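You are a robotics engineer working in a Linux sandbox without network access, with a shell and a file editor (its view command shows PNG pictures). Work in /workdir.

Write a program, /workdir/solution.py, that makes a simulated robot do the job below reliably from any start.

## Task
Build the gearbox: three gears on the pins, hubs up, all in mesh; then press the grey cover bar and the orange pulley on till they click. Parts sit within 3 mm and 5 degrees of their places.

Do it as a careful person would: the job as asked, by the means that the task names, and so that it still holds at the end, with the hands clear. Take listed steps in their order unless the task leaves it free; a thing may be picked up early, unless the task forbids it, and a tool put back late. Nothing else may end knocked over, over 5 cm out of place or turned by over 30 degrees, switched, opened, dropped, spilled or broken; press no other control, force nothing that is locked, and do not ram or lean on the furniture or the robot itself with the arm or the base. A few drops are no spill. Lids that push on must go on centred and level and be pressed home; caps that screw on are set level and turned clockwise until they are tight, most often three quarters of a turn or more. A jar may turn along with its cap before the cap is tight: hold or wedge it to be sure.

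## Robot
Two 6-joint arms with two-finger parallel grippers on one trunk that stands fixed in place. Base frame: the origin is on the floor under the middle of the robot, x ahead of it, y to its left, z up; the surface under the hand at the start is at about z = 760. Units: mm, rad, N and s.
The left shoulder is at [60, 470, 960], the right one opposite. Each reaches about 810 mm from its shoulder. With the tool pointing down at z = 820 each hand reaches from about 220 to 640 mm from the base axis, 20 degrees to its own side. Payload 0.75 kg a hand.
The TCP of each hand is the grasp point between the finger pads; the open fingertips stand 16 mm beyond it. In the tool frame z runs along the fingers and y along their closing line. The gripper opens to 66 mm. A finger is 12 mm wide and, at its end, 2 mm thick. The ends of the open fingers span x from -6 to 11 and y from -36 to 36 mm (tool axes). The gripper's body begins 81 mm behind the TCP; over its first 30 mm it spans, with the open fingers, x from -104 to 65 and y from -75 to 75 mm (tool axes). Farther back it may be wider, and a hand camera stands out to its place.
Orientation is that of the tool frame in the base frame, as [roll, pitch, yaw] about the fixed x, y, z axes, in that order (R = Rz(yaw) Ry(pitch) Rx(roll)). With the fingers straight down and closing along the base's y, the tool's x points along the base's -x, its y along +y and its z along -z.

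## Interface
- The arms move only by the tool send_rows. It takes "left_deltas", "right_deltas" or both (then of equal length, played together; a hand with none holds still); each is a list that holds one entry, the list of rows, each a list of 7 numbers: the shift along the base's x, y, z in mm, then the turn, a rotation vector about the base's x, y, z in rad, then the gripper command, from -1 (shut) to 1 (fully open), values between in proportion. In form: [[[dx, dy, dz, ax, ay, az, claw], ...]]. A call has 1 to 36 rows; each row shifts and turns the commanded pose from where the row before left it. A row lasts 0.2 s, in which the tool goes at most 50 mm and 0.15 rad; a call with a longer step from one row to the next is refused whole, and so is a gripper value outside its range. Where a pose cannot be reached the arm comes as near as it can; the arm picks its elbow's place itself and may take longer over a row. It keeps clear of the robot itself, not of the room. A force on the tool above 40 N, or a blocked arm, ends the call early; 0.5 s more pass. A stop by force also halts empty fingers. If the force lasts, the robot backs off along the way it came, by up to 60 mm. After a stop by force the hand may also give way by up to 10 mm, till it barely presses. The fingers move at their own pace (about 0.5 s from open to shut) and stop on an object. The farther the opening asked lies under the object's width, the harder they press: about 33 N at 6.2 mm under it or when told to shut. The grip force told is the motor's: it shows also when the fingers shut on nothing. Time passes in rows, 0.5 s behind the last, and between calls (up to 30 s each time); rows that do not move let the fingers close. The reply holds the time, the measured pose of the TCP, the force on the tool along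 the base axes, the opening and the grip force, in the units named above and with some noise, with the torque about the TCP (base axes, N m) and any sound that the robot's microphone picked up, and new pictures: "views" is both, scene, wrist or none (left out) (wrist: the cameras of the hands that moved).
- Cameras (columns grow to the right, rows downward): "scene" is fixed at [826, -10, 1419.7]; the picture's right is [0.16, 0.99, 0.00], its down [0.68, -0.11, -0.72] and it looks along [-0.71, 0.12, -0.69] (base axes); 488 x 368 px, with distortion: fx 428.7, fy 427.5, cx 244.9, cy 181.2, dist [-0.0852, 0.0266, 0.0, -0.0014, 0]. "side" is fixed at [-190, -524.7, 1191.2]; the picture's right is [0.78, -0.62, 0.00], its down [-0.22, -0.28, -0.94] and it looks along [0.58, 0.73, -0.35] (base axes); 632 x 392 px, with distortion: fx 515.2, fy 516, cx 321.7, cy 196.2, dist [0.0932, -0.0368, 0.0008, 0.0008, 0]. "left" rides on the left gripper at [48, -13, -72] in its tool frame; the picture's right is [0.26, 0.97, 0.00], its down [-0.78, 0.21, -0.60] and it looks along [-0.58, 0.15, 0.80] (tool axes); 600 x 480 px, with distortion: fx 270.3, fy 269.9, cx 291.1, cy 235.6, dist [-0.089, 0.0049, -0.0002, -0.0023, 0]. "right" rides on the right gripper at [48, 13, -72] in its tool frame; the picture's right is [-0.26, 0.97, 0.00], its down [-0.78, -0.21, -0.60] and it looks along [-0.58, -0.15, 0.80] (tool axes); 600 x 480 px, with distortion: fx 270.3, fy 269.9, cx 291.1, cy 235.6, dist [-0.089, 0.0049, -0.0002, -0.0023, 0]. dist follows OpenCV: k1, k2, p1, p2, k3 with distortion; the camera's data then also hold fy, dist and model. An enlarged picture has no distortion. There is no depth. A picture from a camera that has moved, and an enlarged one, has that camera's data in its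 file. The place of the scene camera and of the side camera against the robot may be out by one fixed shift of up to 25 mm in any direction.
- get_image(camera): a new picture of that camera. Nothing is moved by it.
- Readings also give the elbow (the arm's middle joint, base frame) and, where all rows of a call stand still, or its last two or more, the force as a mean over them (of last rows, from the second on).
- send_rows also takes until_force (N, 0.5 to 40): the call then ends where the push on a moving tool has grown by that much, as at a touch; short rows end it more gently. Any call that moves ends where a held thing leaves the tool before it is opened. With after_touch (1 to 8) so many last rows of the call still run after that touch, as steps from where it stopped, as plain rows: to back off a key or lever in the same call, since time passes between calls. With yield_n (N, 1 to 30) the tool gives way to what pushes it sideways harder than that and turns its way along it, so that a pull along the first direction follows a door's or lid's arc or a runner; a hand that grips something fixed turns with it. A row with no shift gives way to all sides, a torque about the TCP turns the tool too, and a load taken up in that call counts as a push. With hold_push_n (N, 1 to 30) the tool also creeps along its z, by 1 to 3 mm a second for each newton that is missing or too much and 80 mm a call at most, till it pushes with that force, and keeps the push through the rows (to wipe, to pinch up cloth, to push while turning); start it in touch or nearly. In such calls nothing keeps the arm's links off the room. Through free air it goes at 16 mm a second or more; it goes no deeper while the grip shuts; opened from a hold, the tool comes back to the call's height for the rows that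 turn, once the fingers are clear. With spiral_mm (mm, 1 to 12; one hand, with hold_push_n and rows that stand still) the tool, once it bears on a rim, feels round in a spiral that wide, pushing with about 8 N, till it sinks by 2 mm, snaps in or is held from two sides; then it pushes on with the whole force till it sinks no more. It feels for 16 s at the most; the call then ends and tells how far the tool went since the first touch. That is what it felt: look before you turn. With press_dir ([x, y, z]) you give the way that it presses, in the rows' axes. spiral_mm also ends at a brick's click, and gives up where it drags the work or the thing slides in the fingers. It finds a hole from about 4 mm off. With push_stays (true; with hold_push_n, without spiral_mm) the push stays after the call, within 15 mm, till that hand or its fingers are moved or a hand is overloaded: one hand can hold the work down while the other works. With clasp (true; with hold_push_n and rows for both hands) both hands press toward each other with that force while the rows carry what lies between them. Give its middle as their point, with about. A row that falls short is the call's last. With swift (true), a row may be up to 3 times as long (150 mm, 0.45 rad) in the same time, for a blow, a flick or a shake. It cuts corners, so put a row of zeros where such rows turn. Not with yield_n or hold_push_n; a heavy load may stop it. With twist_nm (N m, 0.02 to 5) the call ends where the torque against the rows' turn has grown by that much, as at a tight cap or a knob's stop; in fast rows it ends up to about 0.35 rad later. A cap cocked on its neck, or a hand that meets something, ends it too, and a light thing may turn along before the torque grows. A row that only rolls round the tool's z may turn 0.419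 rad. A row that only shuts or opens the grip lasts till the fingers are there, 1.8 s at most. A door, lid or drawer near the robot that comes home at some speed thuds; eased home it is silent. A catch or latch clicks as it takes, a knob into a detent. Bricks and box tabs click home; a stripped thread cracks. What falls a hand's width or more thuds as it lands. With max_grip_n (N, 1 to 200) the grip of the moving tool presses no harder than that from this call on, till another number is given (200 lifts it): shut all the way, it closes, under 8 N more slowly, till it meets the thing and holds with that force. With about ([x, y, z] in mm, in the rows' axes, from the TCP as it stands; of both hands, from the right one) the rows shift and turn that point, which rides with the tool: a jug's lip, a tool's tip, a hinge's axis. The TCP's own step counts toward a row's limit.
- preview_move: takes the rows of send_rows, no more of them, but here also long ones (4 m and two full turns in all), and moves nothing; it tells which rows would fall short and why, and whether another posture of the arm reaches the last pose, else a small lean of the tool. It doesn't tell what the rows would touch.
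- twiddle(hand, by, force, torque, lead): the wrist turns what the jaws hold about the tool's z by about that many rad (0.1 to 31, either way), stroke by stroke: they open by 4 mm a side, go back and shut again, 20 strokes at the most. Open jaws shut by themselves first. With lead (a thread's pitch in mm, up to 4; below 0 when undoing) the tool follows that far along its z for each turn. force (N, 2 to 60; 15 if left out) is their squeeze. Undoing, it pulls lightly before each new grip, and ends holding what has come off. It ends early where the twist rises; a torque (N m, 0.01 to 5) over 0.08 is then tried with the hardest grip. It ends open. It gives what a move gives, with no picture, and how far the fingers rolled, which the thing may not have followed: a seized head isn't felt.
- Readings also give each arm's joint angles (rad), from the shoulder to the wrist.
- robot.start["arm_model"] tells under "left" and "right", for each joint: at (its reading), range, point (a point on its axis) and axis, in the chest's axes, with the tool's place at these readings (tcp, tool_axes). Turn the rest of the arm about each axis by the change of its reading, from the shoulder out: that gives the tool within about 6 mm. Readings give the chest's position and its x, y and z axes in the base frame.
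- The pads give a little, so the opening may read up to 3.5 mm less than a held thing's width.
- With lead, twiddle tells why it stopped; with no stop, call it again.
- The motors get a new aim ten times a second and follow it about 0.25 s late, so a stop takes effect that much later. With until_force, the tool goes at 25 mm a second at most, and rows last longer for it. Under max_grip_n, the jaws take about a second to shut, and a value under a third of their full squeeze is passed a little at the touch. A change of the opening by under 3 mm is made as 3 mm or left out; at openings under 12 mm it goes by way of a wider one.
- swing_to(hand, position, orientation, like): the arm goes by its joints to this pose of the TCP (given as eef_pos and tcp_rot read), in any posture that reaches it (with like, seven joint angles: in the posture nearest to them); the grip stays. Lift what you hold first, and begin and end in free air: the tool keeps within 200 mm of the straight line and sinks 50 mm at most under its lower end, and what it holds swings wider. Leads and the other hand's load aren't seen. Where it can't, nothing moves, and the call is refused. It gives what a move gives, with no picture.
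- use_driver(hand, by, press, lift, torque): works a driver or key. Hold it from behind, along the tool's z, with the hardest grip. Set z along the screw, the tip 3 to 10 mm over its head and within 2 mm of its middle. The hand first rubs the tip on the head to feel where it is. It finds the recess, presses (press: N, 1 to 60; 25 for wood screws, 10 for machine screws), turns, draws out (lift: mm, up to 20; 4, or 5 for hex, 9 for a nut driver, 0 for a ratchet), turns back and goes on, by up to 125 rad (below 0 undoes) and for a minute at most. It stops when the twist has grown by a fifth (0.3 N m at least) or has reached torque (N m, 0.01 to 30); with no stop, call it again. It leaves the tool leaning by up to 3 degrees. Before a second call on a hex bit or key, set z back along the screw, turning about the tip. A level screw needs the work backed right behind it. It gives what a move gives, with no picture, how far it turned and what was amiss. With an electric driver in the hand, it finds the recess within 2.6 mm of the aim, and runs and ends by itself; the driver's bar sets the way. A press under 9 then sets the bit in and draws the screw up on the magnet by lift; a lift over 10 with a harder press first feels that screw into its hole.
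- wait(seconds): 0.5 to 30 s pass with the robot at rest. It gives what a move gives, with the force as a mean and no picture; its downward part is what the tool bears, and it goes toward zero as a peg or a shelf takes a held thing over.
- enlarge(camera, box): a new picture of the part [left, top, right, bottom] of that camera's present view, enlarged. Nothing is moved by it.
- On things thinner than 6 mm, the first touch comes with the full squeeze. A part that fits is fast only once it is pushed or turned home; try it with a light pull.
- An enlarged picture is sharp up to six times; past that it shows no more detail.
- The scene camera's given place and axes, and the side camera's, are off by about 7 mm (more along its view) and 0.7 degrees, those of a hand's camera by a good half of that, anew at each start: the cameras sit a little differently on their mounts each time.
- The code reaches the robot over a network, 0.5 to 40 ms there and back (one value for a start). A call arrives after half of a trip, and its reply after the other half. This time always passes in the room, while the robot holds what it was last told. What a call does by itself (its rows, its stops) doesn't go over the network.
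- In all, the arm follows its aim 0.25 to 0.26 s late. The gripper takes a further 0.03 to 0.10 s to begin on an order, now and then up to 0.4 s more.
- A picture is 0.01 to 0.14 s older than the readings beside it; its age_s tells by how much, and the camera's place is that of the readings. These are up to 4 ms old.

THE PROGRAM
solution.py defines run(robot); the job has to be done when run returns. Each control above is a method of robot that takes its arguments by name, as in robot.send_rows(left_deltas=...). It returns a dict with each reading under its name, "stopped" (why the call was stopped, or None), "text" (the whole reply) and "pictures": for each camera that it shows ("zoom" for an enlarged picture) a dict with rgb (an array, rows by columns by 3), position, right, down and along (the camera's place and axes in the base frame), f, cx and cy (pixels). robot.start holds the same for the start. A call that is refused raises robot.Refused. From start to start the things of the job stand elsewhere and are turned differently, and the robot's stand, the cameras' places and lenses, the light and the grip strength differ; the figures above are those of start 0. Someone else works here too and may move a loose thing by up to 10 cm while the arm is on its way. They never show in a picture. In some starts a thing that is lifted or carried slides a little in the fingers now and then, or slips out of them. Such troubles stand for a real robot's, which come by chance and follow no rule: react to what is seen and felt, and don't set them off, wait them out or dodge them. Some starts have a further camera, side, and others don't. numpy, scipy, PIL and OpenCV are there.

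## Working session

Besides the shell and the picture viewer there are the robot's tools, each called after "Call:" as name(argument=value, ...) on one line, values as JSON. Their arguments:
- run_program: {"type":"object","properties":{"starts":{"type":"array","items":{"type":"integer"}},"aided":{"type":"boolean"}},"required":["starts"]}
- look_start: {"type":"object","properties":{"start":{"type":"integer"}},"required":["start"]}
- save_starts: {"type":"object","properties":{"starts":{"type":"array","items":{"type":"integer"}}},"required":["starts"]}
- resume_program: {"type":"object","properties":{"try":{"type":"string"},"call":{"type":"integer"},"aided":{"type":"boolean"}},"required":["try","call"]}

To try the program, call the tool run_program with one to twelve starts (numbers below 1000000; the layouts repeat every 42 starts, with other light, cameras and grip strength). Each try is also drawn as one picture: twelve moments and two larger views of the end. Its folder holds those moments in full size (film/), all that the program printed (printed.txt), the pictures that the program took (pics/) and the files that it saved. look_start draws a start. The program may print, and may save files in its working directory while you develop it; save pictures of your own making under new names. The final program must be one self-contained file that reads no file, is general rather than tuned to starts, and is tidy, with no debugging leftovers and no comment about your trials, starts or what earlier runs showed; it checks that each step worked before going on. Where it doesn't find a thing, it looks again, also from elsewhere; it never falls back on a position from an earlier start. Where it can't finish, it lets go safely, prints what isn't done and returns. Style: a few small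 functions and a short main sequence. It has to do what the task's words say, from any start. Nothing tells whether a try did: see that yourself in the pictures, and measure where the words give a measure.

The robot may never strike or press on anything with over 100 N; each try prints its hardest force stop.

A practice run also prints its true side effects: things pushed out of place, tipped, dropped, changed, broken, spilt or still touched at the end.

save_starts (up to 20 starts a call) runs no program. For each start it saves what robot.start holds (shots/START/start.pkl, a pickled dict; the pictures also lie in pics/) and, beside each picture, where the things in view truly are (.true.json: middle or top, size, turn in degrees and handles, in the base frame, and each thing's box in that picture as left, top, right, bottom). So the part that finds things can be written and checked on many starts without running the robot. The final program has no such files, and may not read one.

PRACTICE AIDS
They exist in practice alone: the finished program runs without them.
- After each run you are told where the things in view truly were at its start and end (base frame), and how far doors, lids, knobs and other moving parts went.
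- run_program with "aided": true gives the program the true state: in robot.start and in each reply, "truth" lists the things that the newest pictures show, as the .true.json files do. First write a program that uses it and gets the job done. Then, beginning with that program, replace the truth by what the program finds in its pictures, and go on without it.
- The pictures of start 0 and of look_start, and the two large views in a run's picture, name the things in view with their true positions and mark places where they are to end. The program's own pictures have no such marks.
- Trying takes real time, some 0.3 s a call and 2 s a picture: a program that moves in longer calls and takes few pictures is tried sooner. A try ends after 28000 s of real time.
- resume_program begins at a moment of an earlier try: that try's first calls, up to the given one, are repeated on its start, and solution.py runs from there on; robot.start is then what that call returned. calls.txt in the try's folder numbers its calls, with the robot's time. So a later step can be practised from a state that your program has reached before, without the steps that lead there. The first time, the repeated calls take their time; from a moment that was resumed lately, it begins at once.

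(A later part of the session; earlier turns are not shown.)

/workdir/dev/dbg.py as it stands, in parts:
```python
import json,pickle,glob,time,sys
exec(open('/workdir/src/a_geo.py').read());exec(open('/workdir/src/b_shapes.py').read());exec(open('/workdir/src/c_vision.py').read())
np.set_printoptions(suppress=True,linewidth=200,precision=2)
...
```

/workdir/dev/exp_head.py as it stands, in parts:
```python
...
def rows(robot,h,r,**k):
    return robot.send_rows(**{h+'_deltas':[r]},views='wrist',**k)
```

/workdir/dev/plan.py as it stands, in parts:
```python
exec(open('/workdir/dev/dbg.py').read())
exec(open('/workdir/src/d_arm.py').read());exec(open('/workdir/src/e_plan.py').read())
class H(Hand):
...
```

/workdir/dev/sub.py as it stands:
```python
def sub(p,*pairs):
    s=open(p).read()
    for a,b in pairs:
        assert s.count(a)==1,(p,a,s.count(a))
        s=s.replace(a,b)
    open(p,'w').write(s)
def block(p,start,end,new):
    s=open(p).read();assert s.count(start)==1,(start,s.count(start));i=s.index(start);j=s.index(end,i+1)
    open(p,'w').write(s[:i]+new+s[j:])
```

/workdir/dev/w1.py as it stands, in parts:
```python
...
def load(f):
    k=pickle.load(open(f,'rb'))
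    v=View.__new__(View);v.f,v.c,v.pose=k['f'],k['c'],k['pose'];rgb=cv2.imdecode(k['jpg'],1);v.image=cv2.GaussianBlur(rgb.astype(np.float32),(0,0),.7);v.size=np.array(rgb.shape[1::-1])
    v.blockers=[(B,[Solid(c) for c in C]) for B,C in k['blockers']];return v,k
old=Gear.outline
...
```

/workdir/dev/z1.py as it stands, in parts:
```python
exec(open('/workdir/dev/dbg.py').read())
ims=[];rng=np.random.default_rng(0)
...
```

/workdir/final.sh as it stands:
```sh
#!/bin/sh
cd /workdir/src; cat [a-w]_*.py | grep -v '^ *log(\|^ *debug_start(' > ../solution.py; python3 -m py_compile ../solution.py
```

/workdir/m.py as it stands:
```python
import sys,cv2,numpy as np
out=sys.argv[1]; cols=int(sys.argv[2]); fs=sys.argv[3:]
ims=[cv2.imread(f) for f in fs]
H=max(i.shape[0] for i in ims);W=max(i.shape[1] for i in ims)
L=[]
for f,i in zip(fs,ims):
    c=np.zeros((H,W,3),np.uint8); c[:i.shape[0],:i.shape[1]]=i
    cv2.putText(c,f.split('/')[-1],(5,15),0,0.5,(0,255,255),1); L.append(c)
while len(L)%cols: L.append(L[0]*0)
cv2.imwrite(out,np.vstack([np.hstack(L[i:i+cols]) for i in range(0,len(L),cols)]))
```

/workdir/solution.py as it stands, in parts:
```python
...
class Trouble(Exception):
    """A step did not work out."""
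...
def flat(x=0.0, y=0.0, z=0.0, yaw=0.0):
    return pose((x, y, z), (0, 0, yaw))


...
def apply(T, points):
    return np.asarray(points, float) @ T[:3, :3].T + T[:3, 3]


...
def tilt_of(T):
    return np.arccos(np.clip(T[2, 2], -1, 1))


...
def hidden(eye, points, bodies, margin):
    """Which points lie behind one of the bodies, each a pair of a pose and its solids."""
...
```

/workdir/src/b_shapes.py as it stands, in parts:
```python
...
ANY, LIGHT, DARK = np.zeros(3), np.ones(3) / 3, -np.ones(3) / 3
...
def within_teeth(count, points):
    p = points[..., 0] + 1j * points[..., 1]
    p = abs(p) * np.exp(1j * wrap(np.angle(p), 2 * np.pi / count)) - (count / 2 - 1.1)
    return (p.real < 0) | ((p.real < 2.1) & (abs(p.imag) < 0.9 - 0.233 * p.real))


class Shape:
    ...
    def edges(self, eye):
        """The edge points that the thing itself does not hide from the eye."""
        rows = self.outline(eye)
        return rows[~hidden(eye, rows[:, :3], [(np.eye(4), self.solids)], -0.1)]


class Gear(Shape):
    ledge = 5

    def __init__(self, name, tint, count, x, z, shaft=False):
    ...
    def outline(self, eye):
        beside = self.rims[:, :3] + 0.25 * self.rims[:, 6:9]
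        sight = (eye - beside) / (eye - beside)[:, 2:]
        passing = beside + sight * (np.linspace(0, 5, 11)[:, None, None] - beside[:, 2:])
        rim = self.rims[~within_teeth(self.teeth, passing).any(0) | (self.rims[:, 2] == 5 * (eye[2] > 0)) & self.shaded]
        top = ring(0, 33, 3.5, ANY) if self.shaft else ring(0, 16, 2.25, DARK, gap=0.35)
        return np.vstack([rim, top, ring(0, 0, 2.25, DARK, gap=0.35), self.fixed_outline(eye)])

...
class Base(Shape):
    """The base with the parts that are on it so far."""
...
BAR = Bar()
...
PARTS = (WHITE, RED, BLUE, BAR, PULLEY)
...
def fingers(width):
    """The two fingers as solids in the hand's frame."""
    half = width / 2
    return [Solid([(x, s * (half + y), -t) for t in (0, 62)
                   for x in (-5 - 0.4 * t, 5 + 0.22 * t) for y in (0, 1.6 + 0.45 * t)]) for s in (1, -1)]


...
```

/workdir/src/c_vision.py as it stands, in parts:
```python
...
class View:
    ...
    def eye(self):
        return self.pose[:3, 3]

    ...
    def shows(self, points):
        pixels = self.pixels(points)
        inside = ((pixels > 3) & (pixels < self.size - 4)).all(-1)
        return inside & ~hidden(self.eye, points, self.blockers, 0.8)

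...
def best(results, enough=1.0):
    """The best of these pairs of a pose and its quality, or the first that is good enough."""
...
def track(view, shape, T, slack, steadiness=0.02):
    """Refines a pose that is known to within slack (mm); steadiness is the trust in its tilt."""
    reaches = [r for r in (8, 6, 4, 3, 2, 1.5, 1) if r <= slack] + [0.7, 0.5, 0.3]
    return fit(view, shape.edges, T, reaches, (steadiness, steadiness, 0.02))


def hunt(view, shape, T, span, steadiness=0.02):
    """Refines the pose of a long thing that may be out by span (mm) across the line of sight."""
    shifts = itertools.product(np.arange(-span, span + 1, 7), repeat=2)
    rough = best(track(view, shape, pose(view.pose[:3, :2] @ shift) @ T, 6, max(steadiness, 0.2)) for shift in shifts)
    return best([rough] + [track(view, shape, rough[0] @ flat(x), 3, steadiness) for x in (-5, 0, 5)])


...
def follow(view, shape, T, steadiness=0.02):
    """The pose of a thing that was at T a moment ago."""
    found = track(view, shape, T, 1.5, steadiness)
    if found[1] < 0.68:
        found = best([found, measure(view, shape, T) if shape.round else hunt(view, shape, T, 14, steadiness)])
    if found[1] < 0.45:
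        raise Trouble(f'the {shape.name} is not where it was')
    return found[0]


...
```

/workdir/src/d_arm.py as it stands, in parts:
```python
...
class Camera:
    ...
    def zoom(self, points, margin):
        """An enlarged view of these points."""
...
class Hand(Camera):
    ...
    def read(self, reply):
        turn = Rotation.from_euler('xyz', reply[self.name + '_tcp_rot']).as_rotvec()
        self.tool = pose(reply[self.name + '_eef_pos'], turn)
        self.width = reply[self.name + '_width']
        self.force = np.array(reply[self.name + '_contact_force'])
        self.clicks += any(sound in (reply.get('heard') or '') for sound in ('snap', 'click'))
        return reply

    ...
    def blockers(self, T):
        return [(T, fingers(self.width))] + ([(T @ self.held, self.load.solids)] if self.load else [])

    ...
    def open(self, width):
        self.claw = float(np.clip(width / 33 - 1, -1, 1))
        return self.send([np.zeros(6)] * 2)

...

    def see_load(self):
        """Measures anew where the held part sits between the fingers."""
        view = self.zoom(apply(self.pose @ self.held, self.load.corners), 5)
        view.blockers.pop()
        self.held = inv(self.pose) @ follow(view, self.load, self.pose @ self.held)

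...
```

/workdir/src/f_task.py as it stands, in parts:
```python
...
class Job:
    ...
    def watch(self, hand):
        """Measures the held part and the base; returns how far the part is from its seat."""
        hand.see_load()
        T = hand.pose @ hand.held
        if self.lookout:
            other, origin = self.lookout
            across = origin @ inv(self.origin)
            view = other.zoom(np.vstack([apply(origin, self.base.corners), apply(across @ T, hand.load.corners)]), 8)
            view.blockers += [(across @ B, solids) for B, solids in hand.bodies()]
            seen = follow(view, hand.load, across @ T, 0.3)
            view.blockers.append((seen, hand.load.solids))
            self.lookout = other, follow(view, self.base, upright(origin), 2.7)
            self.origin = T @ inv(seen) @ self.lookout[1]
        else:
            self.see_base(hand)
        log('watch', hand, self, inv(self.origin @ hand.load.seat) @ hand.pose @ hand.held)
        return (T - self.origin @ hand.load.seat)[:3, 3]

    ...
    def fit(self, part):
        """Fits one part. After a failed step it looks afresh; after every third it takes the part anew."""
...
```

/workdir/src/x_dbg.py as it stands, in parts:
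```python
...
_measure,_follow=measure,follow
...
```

```bash
cd /workdir && (python3 dev/z1.py > v/z_old.txt 2>&1 &) ; sleep 8; python3 - <<'E'
exec(open('dev/sub.py').read())
sub('src/b_shapes.py',
("""        rim = self.rims[~within_teeth(self.teeth, passing).any(0) | (self.rims[:, 2] == 5 * (eye[2] > 0)) & self.shaded]
""","""        inner = within_teeth(self.teeth, passing).any(0)
        face = self.rims[inner & (self.rims[:, 2] == 5 * (eye[2] > 0)) & self.shaded]
        face[:, 9:] = ANY
"""),
("np.vstack([rim, top,","np.vstack([self.rims[~inner], face, top,"))
E
python3 dev/z1.py > v/z_new.txt 2>&1; sleep 5; tail -n 4 v/z_old.txt v/z_new.txt; diff v/z_old.txt v/z_new.txt | cut -c1-150 | head -40
python3 - <<'E'
import glob,pickle,collections,numpy as np
Q=collections.defaultdict(list)
for f in glob.glob('runs/05[568]_*/k*.pkl')+glob.glob('runs/062_*/k*.pkl'):
    k=pickle.load(open(f,'rb'))
    if k['kind']=='follow':Q[k['name'],k['parts']].append((round(float(k['q']),2),f[5:-4]))
for n,L in sorted(Q.items()):
    L.sort();print(n,len(L),np.percentile([q for q,_ in L],[2,10,50]).round(2),L[:4])
E
```

```text
==> v/z_old.txt <==
9/z02 cover hzoom1  cand 0   9 true 180 got   1 q 0.89 open 0.90 false 0.88 err [10. -2.  0.] 0.1s 8.0s
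9/z03 pulle zoom    cand 0   4 true   0 got   0 q 0.92 open 0.85 false 0.63 err [ 2.  5. -1.] 0.1s 1.4s
9/z03 pulle hzoom0  cand 0   7 true   0 got   1 q 0.88 open 0.77 false 0.37 err [ 7.  3. -0.] 0.0s 1.6s
9/z03 pulle hzoom1  cand 1   5 true   0 got   1 q 0.83 open 0.69 false 0.32 err [16. 13.  5.] 0.0s 1.6s

==> v/z_new.txt <==
9/z02 cover hzoom1  cand 0   9 true 180 got   1 q 0.89 open 0.90 false 0.88 err [10. -2.  0.] 0.1s 7.8s
9/z03 pulle zoom    cand 0   4 true   0 got   0 q 0.92 open 0.85 false 0.63 err [ 2.  5. -1.] 0.1s 1.3s
9/z03 pulle hzoom0  cand 0   7 true   0 got   1 q 0.88 open 0.77 false 0.37 err [ 7.  3. -0.] 0.0s 1.7s
9/z03 pulle hzoom1  cand 1   5 true   0 got   1 q 0.83 open 0.69 false 0.32 err [16. 13.  5.] 0.0s 1.6s
1,6c1,6
< 1/z00 white zoom    cand 0  10 true 134 got 134 q 0.85 open 0.78 false 0.29 err [-6.  4.  5.] 0.2s 3.0s
< 1/z00 white hzoom0  cand 0   0 true 134 got  46 q 0.42 open 0.59 false 0.25 err [-5.  2.  6.] 0.0s 3.4s
< 1/z00 white hzoom1  cand 0   4 true 134 got 134 q 0.78 open 0.46 false 0.25 err [-4. -3.  5.] 0.0s 3.4s
< 1/z01 red g zoom    cand 0  12 true  67 got  68 q 0.85 open 0.73 false 0.31 err [-13.   1.  -3.] 0.1s 3.2s
< 1/z01 red g hzoom0  cand 0  14 true  67 got  80 q 0.16 open 0.59 false 0.23 err [-3. 16.  7.] 0.1s 4.0s
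< 1/z01 red g hzoom1  cand 3   7 true  67 got  71 q 0.11 open 0.73 false 0.19 err [ 12.   8. -26.] 0.0s 3.4s
---
> 1/z00 white zoom    cand 0  10 true 134 got 134 q 0.85 open 0.78 false 0.29 err [-6.  4.  5.] 0.1s 2.9s
> 1/z00 white hzoom0  cand 0   0 true 134 got  46 q 0.72 open 0.60 false 0.28 err [-4.  2.  6.] 0.0s 3.3s
> 1/z00 white hzoom1  cand 0   4 true 134 got 134 q 0.79 open 0.46 false 0.28 err [-4. -3.  5.] 0.0s 3.6s
> 1/z01 red g zoom    cand 0  12 true  67 got  68 q 0.85 open 0.73 false 0.31 err [-13.   1.  -3.] 0.1s 3.6s
> 1/z01 red g hzoom0  cand 0  14 true  67 got  80 q 0.16 open 0.59 false 0.23 err [-3. 16.  7.] 0.0s 3.6s
> 1/z01 red g hzoom1  cand 3   7 true  67 got  71 q 0.11 open 0.73 false 0.19 err [ 12.   8. -26.] 0.0s 3.6s
8,24c8,24
< 1/z02 pulle hzoom0  cand 0   8 true  90 got  79 q 0.19 open 0.31 false 0.08 err [ -6.   1. -35.] 0.0s 1.8s
< 1/z02 pulle hzoom1  cand 0  10 true  90 got  86 q 0.28 open 0.26 false 0.18 err [  5.   2. -50.] 0.0s 1.8s
< 2/z00 blue  zoom    cand 0   7 true  52 got  52 q 0.71 open 0.95 false 0.18 err [-7.  6. -6.] 0.2s 3.6s
< 2/z00 blue  hzoom0  cand 1  10 true  52 got  80 q 0.22 open 0.31 false 0.17 err [ -3.  12. -17.] 0.1s 4.4s
< 2/z00 blue  hzoom1  cand 1  10 true  52 got  85 q 0.14 open 0.27 false 0.20 err [  0.   1. -16.] 0.1s 4.3s
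< 2/z01 cover zoom    cand 1 180 true 135 got   0 q 0.00 open 0.66 false 0.50 err [-242.  144.  -16.] 0.1s 1.9s
< 2/z01 cover hzoom0  cand 4  15 true 135 got  14 q 0.43 open 0.64 false 0.25 err [ 15.  -8. -29.] 0.1s 10.3s
< 2/z01 cover hzoom1  cand 4  32 true 135 got  69 q 0.38 open 0.79 false 0.38 err [25.  8.  8.] 0.1s 8.3s
< 2/z02 pulle zoom    cand 0  11 true  83 got  78 q 0.21 open 0.56 false 0.49 err [-168.   -7. -150.] 0.1s 1.6s
< 2/z02 pulle hzoom0  cand 0  13 true  83 got  84 q 0.72 open 0.28 false 0.69 err [-0. 11.  1.] 0.0s 1.7s
< 2/z02 pulle hzoom1  cand 0  11 true  83 got  84 q 0.26 open 0.35 false 0.27 err [ 8. -1.  8.] 0.0s 1.8s
< 3/z00 pulle zoom    cand 0   2 true   6 got   6 q 0.95 open 0.61 false 0.52 err [-2. -5.  2.] 0.1s 1.4s
< 3/z00 pulle hzoom0  cand 0   8 true   6 got   6 q 0.93 open 0.90 false 0.30 err [-1.  8.  1.] 0.0s 1.7s
< 3/z00 pulle hzoom1  cand 0   8 true   6 got   6 q 0.80 open 0.92 false 0.30 err [-2.  8.  1.] 0.0s 1.7s
< 4/z00 pulle zoom    cand 0   4 true 163 got  16 q 0.89 open 0.69 false 0.51 err [ 3. -9.  3.] 0.1s 1.5s
< 4/z00 pulle hzoom0  cand 0   9 true 163 got  12 q 0.86 open 1.00 false 0.38 err [-0. -8. -0.] 0.0s 1.8s
< 4/z00 pulle hzoom1  cand 0   9 true 163 got  12 q 0.91 open 1.00 false 0.32 err [-2. -7.  0.] 0.0s 1.9s
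---
> 1/z02 pulle hzoom0  cand 0   8 true  90 got  79 q 0.19 open 0.31 false 0.08 err [ -6.   1. -35.] 0.0s 1.7s
> 1/z02 pulle hzoom1  cand 0  10 true  90 got  86 q 0.28 open 0.26 false 0.18 err [  5.   2. -50.] 0.0s 1.7s
> 2/z00 blue  zoom    cand 0   7 true  52 got  52 q 0.71 open 0.95 false 0.18 err [-7.  6. -6.] 0.2s 3.9s
> 2/z00 blue  hzoom0  cand 1  10 true  52 got  80 q 0.22 open 0.31 false 0.17 err [ -3.  12. -17.] 0.0s 4.4s
> 2/z00 blue  hzoom1  cand 1  10 true  52 got  85 q 0.14 open 0.27 false 0.20 err [  0.   1. -16.] 0.1s 4.4s
> 2/z01 cover zoom    cand 1 180 true 135 got   0 q 0.00 open 0.66 false 0.50 err [-242.  144.  -16.] 0.1s 1.8s
> 2/z01 cover hzoom0  cand 4  15 true 135 got  14 q 0.43 open 0.64 false 0.25 err [ 15.  -8. -29.] 0.2s 10.1s
('base', 0) 168 [0.67 0.69 0.77] [(0.65, '062_start2024/k022'), (0.65, '062_start2024/k024'), (0.66, '055_start33/k025'), (0.67, '055_start29/k020')]
('base', 1) 162 [0.63 0.7  0.78] [(0.6, '055_start29/k060'), (0.62, '055_start29/k058'), (0.63, '055_start13/k050'), (0.63, '056_start34/k054')]
('base', 2) 144 [0.62 0.65 0.73] [(0.6, '055_start26/k069'), (0.6, '056_start34/k085'), (0.62, '055_start13/k072'), (0.62, '055_start26/k065')]
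('base', 3) 149 [0.65 0.68 0.75] [(0.63, '062_start2037/k134'), (0.64, '056_start35/k100'), (0.64, '056_start35/k103'), (0.65, '056_start35/k097')]
('base', 4) 215 [0.7  0.77 0.86] [(0.64, '062_start2024/k124'), (0.67, '062_start2026/k129'), (0.68, '062_start2024/k125'), (0.69, '055_start13/k117')]
('base', 5) 78 [0.79 0.82 0.87] [(0.74, '055_start33/k141'), (0.79, '055_start33/k143'), (0.79, '062_start2024/k150'), (0.8, '062_start2024/k148')]
('blue gear', 0) 297 [0.74 0.8  0.87] [(0.64, '056_start39/k079'), (0.68, '056_start35/k076'), (0.71, '056_start38/k084'), (0.72, '055_start11/k081')]
('cover bar', 0) 453 [0.79 0.83 0.9 ] [(0.71, '056_start37/k126'), (0.74, '055_start11/k111'), (0.75, '056_start27/k120'), (0.75, '062_start2046/k139')]
('pulley', 0) 285 [0.87 0.89 0.93] [(0.76, '062_start2046/k168'), (0.84, '056_start30/k139'), (0.84, '062_start2039/k136'), (0.85, '056_start28/k172')]
('red gear', 0) 337 [0.62 0.74 0.89] [(0.49, '056_start39/k054'), (0.52, '056_start35/k051'), (0.54, '062_start2012/k051'), (0.57, '055_start29/k059')]
('white gear', 0) 326 [0.54 0.64 0.8 ] [(0.48, '062_start2037/k026'), (0.5, '062_start2037/k028'), (0.51, '055_start29/k025'), (0.52, '055_start29/k017')]
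```

```bash
cd /workdir && grep -h white v/z_old.txt | cut -c1-100; echo; grep -h white v/z_new.txt | cut -c1-100; python3 m.py v/a.png 3 runs/056_start39/d054.jpg runs/056_start35/d051.jpg runs/062_start2012/d051.jpg runs/055_start29/d059.jpg runs/062_start2037/d026.jpg runs/056_start39/d079.jpg;  python3 -c "
import cv2;i=cv2.imread('v/a.png');cv2.imwrite('v/a.png',cv2.resize(i,None,fx=.8,fy=.8,interpolation=cv2.INTER_AREA))"
```

```text
1/z00 white zoom    cand 0  10 true 134 got 134 q 0.85 open 0.78 false 0.29 err [-6.  4.  5.] 0.2s 3
1/z00 white hzoom0  cand 0   0 true 134 got  46 q 0.42 open 0.59 false 0.25 err [-5.  2.  6.] 0.0s 3
1/z00 white hzoom1  cand 0   4 true 134 got 134 q 0.78 open 0.46 false 0.25 err [-4. -3.  5.] 0.0s 3

1/z00 white zoom    cand 0  10 true 134 got 134 q 0.85 open 0.78 false 0.29 err [-6.  4.  5.] 0.1s 2
1/z00 white hzoom0  cand 0   0 true 134 got  46 q 0.72 open 0.60 false 0.28 err [-4.  2.  6.] 0.0s 3
1/z00 white hzoom1  cand 0   4 true 134 got 134 q 0.79 open 0.46 false 0.28 err [-4. -3.  5.] 0.0s 3
```

View /workdir/v/a.png

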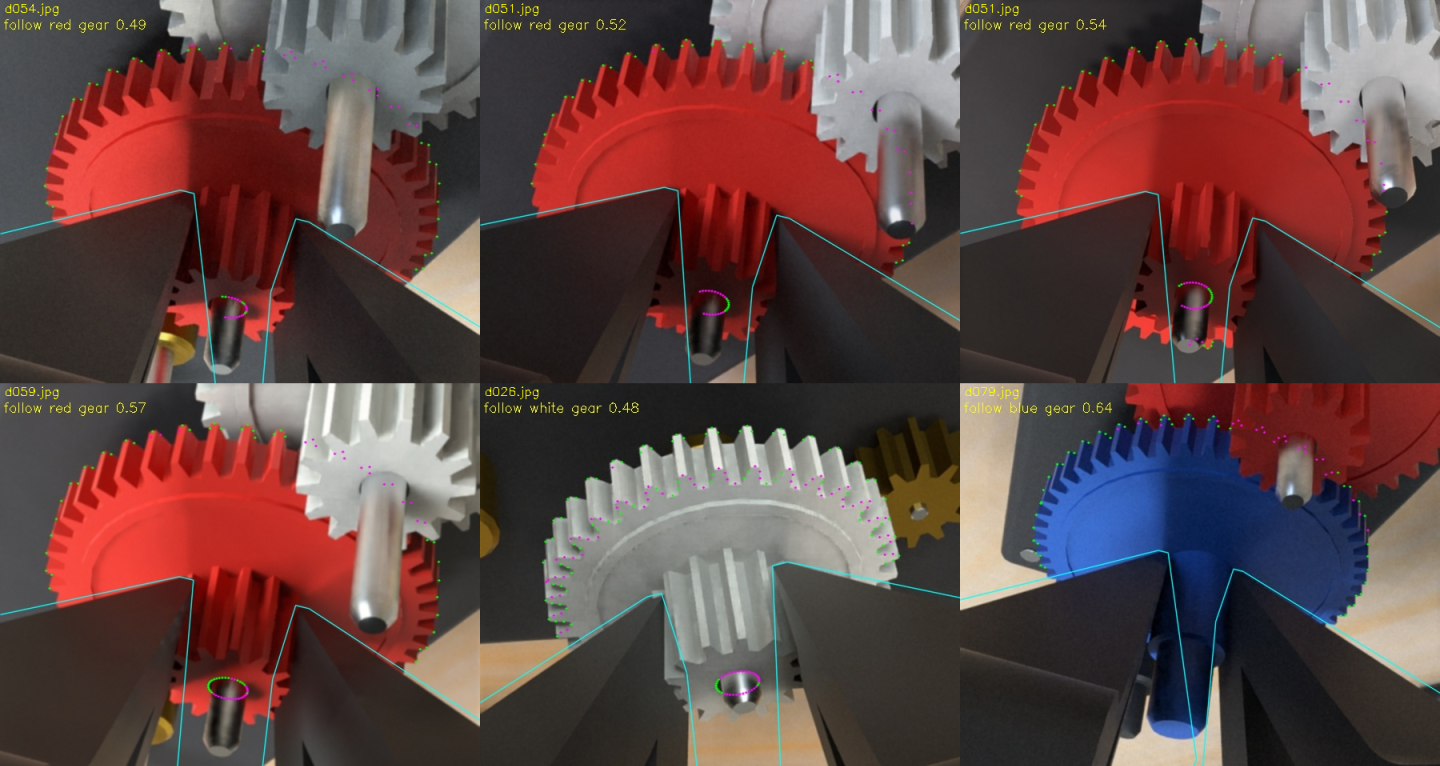

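```bash
cd /workdir && python3 - <<'E'
exec(open('dev/sub.py').read())
sub('src/b_shapes.py',
("""        inner = within_teeth(self.teeth, passing).any(0)
        face = self.rims[inner & (self.rims[:, 2] == 5 * (eye[2] > 0)) & self.shaded]
        face[:, 9:] = ANY
""","""        rim = self.rims[~within_teeth(self.teeth, passing).any(0) | (self.rims[:, 2] == 5 * (eye[2] > 0)) & self.shaded]
"""),
("np.vstack([self.rims[~inner], face, top,","np.vstack([rim, top,"),
('''        return rows[~hidden(eye, rows[:, :3], [(np.eye(4), self.solids)], -0.1)]
''','''        return rows[~hidden(eye, rows[:, :3], [(np.eye(4), self.solids)], -0.1)]

    def plain_edges(self, eye):
        """The same without their cues."""
        return self.edges(eye) * (np.arange(12) < 9)
'''))
sub('src/c_vision.py',
("""    if found[1] < 0.45:
        raise Trouble(f'the {shape.name} is not where it was')
    return found[0]
""","""    if found[1] < 0.6 and shape.teeth:  # in shadow, a gear's face may be darker than the flanks of its teeth
        found = best([found, fit(view, shape.plain_edges, found[0], (0.5, 0.3, 0.3), [0.02] * 3)])
    if found[1] < 0.45:
        raise Trouble(f'the {shape.name} is not where it was')
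    return found[0]
"""))
sub('src/d_arm.py',
('''    def see_load(self):
        """Measures anew where the held part sits between the fingers."""
        view = self.zoom(apply(self.pose @ self.held, self.load.corners), 5)
        view.blockers.pop()
''','''    def see_load(self, *bodies):
        """Measures anew where the held part sits between the fingers; these bodies may hide some of it."""
        view = self.zoom(apply(self.pose @ self.held, self.load.corners), 5)
        view.blockers[-1:] = bodies
'''))
sub('src/f_task.py',("""        hand.see_load()
        T = hand.pose @ hand.held
""","""        hand.see_load((self.origin, self.base.solids))
        T = hand.pose @ hand.held
"""))
E
./mk.sh x_dbg.py
cat > dev/w2.py <<'E'
import sys,glob,pickle,cv2,numpy as np,collections
sys.path.insert(0,'/workdir');sys.path.insert(0,'/workdir/dev')
from solution import *
import solution as S
from w1 import load
S.measure=S._measure
def fol(v,shape,T):
    found = track(v, shape, T, 1.5)
    if found[1] < 0.68:found = best([found, S._measure(v, shape, T) if shape.round else hunt(v, shape, T, 14)])
    if found[1] < 0.6 and shape.teeth:found = best([found, fit(v, shape.plain_edges, found[0], (0.5, 0.3, 0.3), [0.02] * 3)])
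    return found
R=collections.defaultdict(list);Bs={n:Base(PARTS[:n]) for n in range(6)};gone=[]
for d in sorted(glob.glob('runs/056_*')+glob.glob('runs/062_*')):
    last=None
    for f in sorted(glob.glob(d+'/k*.pkl')):
        k=pickle.load(open(f,'rb'))
        if k['name']=='base':last=k;continue
        sh=NAMES[k['name']]
        if k['kind']=='measure' or sh is BAR or last is None or last['parts']!=PARTS.index(sh) or len(k['blockers'])!=1:continue
        if norm((last['T']@sh.seat-k['T0'])[:2,3])>12:continue
        v,k=load(f);a=fol(v,sh,k['T0']);v.blockers.append((last['T'],Bs[last['parts']].solids));b=fol(v,sh,k['T0'])
        E=sh.edges(apply(inv(b[0]),v.eye));n=v.shows(apply(b[0],E[:,:3])).sum()
        e=inv(a[0])@b[0];R[sh.name].append((k['q'],a[1],b[1],n,norm(e[:2,3]),abs(e[2,3]),np.degrees(tilt_of(e))))
        if sh.teeth and len(R[sh.name])%4==0:gone.append(fol(v,sh,k['T0']@flat(16,14))[1])
for n,L in R.items():print(n,len(L));print(np.percentile(L,[0,2,10,50,90,98,100],axis=0).round(2))
print('displaced',np.percentile(gone,[50,90,100]))
E
time python3 dev/w2.py
```

```text
white gear 113
[[  0.     0.61   0.62  95.     0.     0.     0.  ]
 [  0.48   0.62   0.62 114.24   0.     0.     0.  ]
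 [  0.6    0.64   0.65 134.     0.     0.     0.  ]
 [  0.71   0.72   0.73 156.     0.     0.     0.  ]
 [  0.82   0.83   0.84 183.     0.02   0.02   0.07]
 [  0.86   0.84   0.91 194.     0.04   0.05   0.33]
 [  0.87   0.87   0.92 194.     0.08   0.14   0.7 ]]
red gear 102
[[  0.49   0.59   0.72  34.     0.     0.     0.  ]
 [  0.54   0.6    0.77  38.06   0.     0.     0.  ]
 [  0.67   0.66   0.8   47.     0.     0.     0.  ]
 [  0.86   0.85   0.86  80.     0.     0.     0.  ]
 [  0.93   0.91   0.91 102.     0.03   0.05   0.08]
 [  0.95   0.93   0.93 109.94   0.06   0.08   0.13]
 [  0.95   0.94   0.94 110.     0.13   0.09   0.21]]
blue gear 95
[[ 0.64  0.63  0.68 55.    0.    0.    0.  ]
 [ 0.71  0.64  0.71 57.88  0.    0.    0.  ]
 [ 0.8   0.72  0.75 68.    0.    0.    0.  ]
 [ 0.84  0.8   0.8  75.    0.    0.    0.  ]
 [ 0.89  0.85  0.86 88.    0.    0.    0.  ]
 [ 0.92  0.88  0.89 94.    0.02  0.02  0.02]
 [ 0.92  0.91  0.92 95.    0.04  0.03  0.06]]
pulley 88
[[  0.88   0.87   0.87 133.     0.     0.     0.  ]
 [  0.89   0.88   0.88 133.     0.     0.     0.  ]
 [  0.91   0.9    0.9  136.     0.     0.     0.  ]
 [  0.94   0.92   0.92 140.     0.     0.     0.  ]
 [  0.95   0.95   0.95 144.     0.     0.     0.  ]
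 [  0.97   0.96   0.96 145.     0.     0.     0.  ]
 [  0.97   0.97   0.97 145.     0.     0.     0.  ]]
displaced [0.17 0.27 0.32]
real	1m12.184s
user	1m7.497s
sys	0m3.512s
```

```bash
cd /workdir && python3 - <<'E'
exec(open('dev/sub.py').read())
sub('src/d_arm.py',
('''    def see_load(self, *bodies):
        """Measures anew where the held part sits between the fingers; these bodies may hide some of it."""
        view = self.zoom(apply(self.pose @ self.held, self.load.corners), 5)
        view.blockers[-1:] = bodies
''','''    def see_load(self):
        """Measures anew where the held part sits between the fingers."""
        view = self.zoom(apply(self.pose @ self.held, self.load.corners), 5)
        view.blockers.pop()
'''))
sub('src/f_task.py',("""        hand.see_load((self.origin, self.base.solids))
""","""        hand.see_load()
"""))
E
./final.sh; awk 'length>120' solution.py | wc -l; cp -r src src_bak63; cp solution.py final_063.py; diff final_057.py solution.py | grep -c '^[<>]'
```

```text
0
54
```

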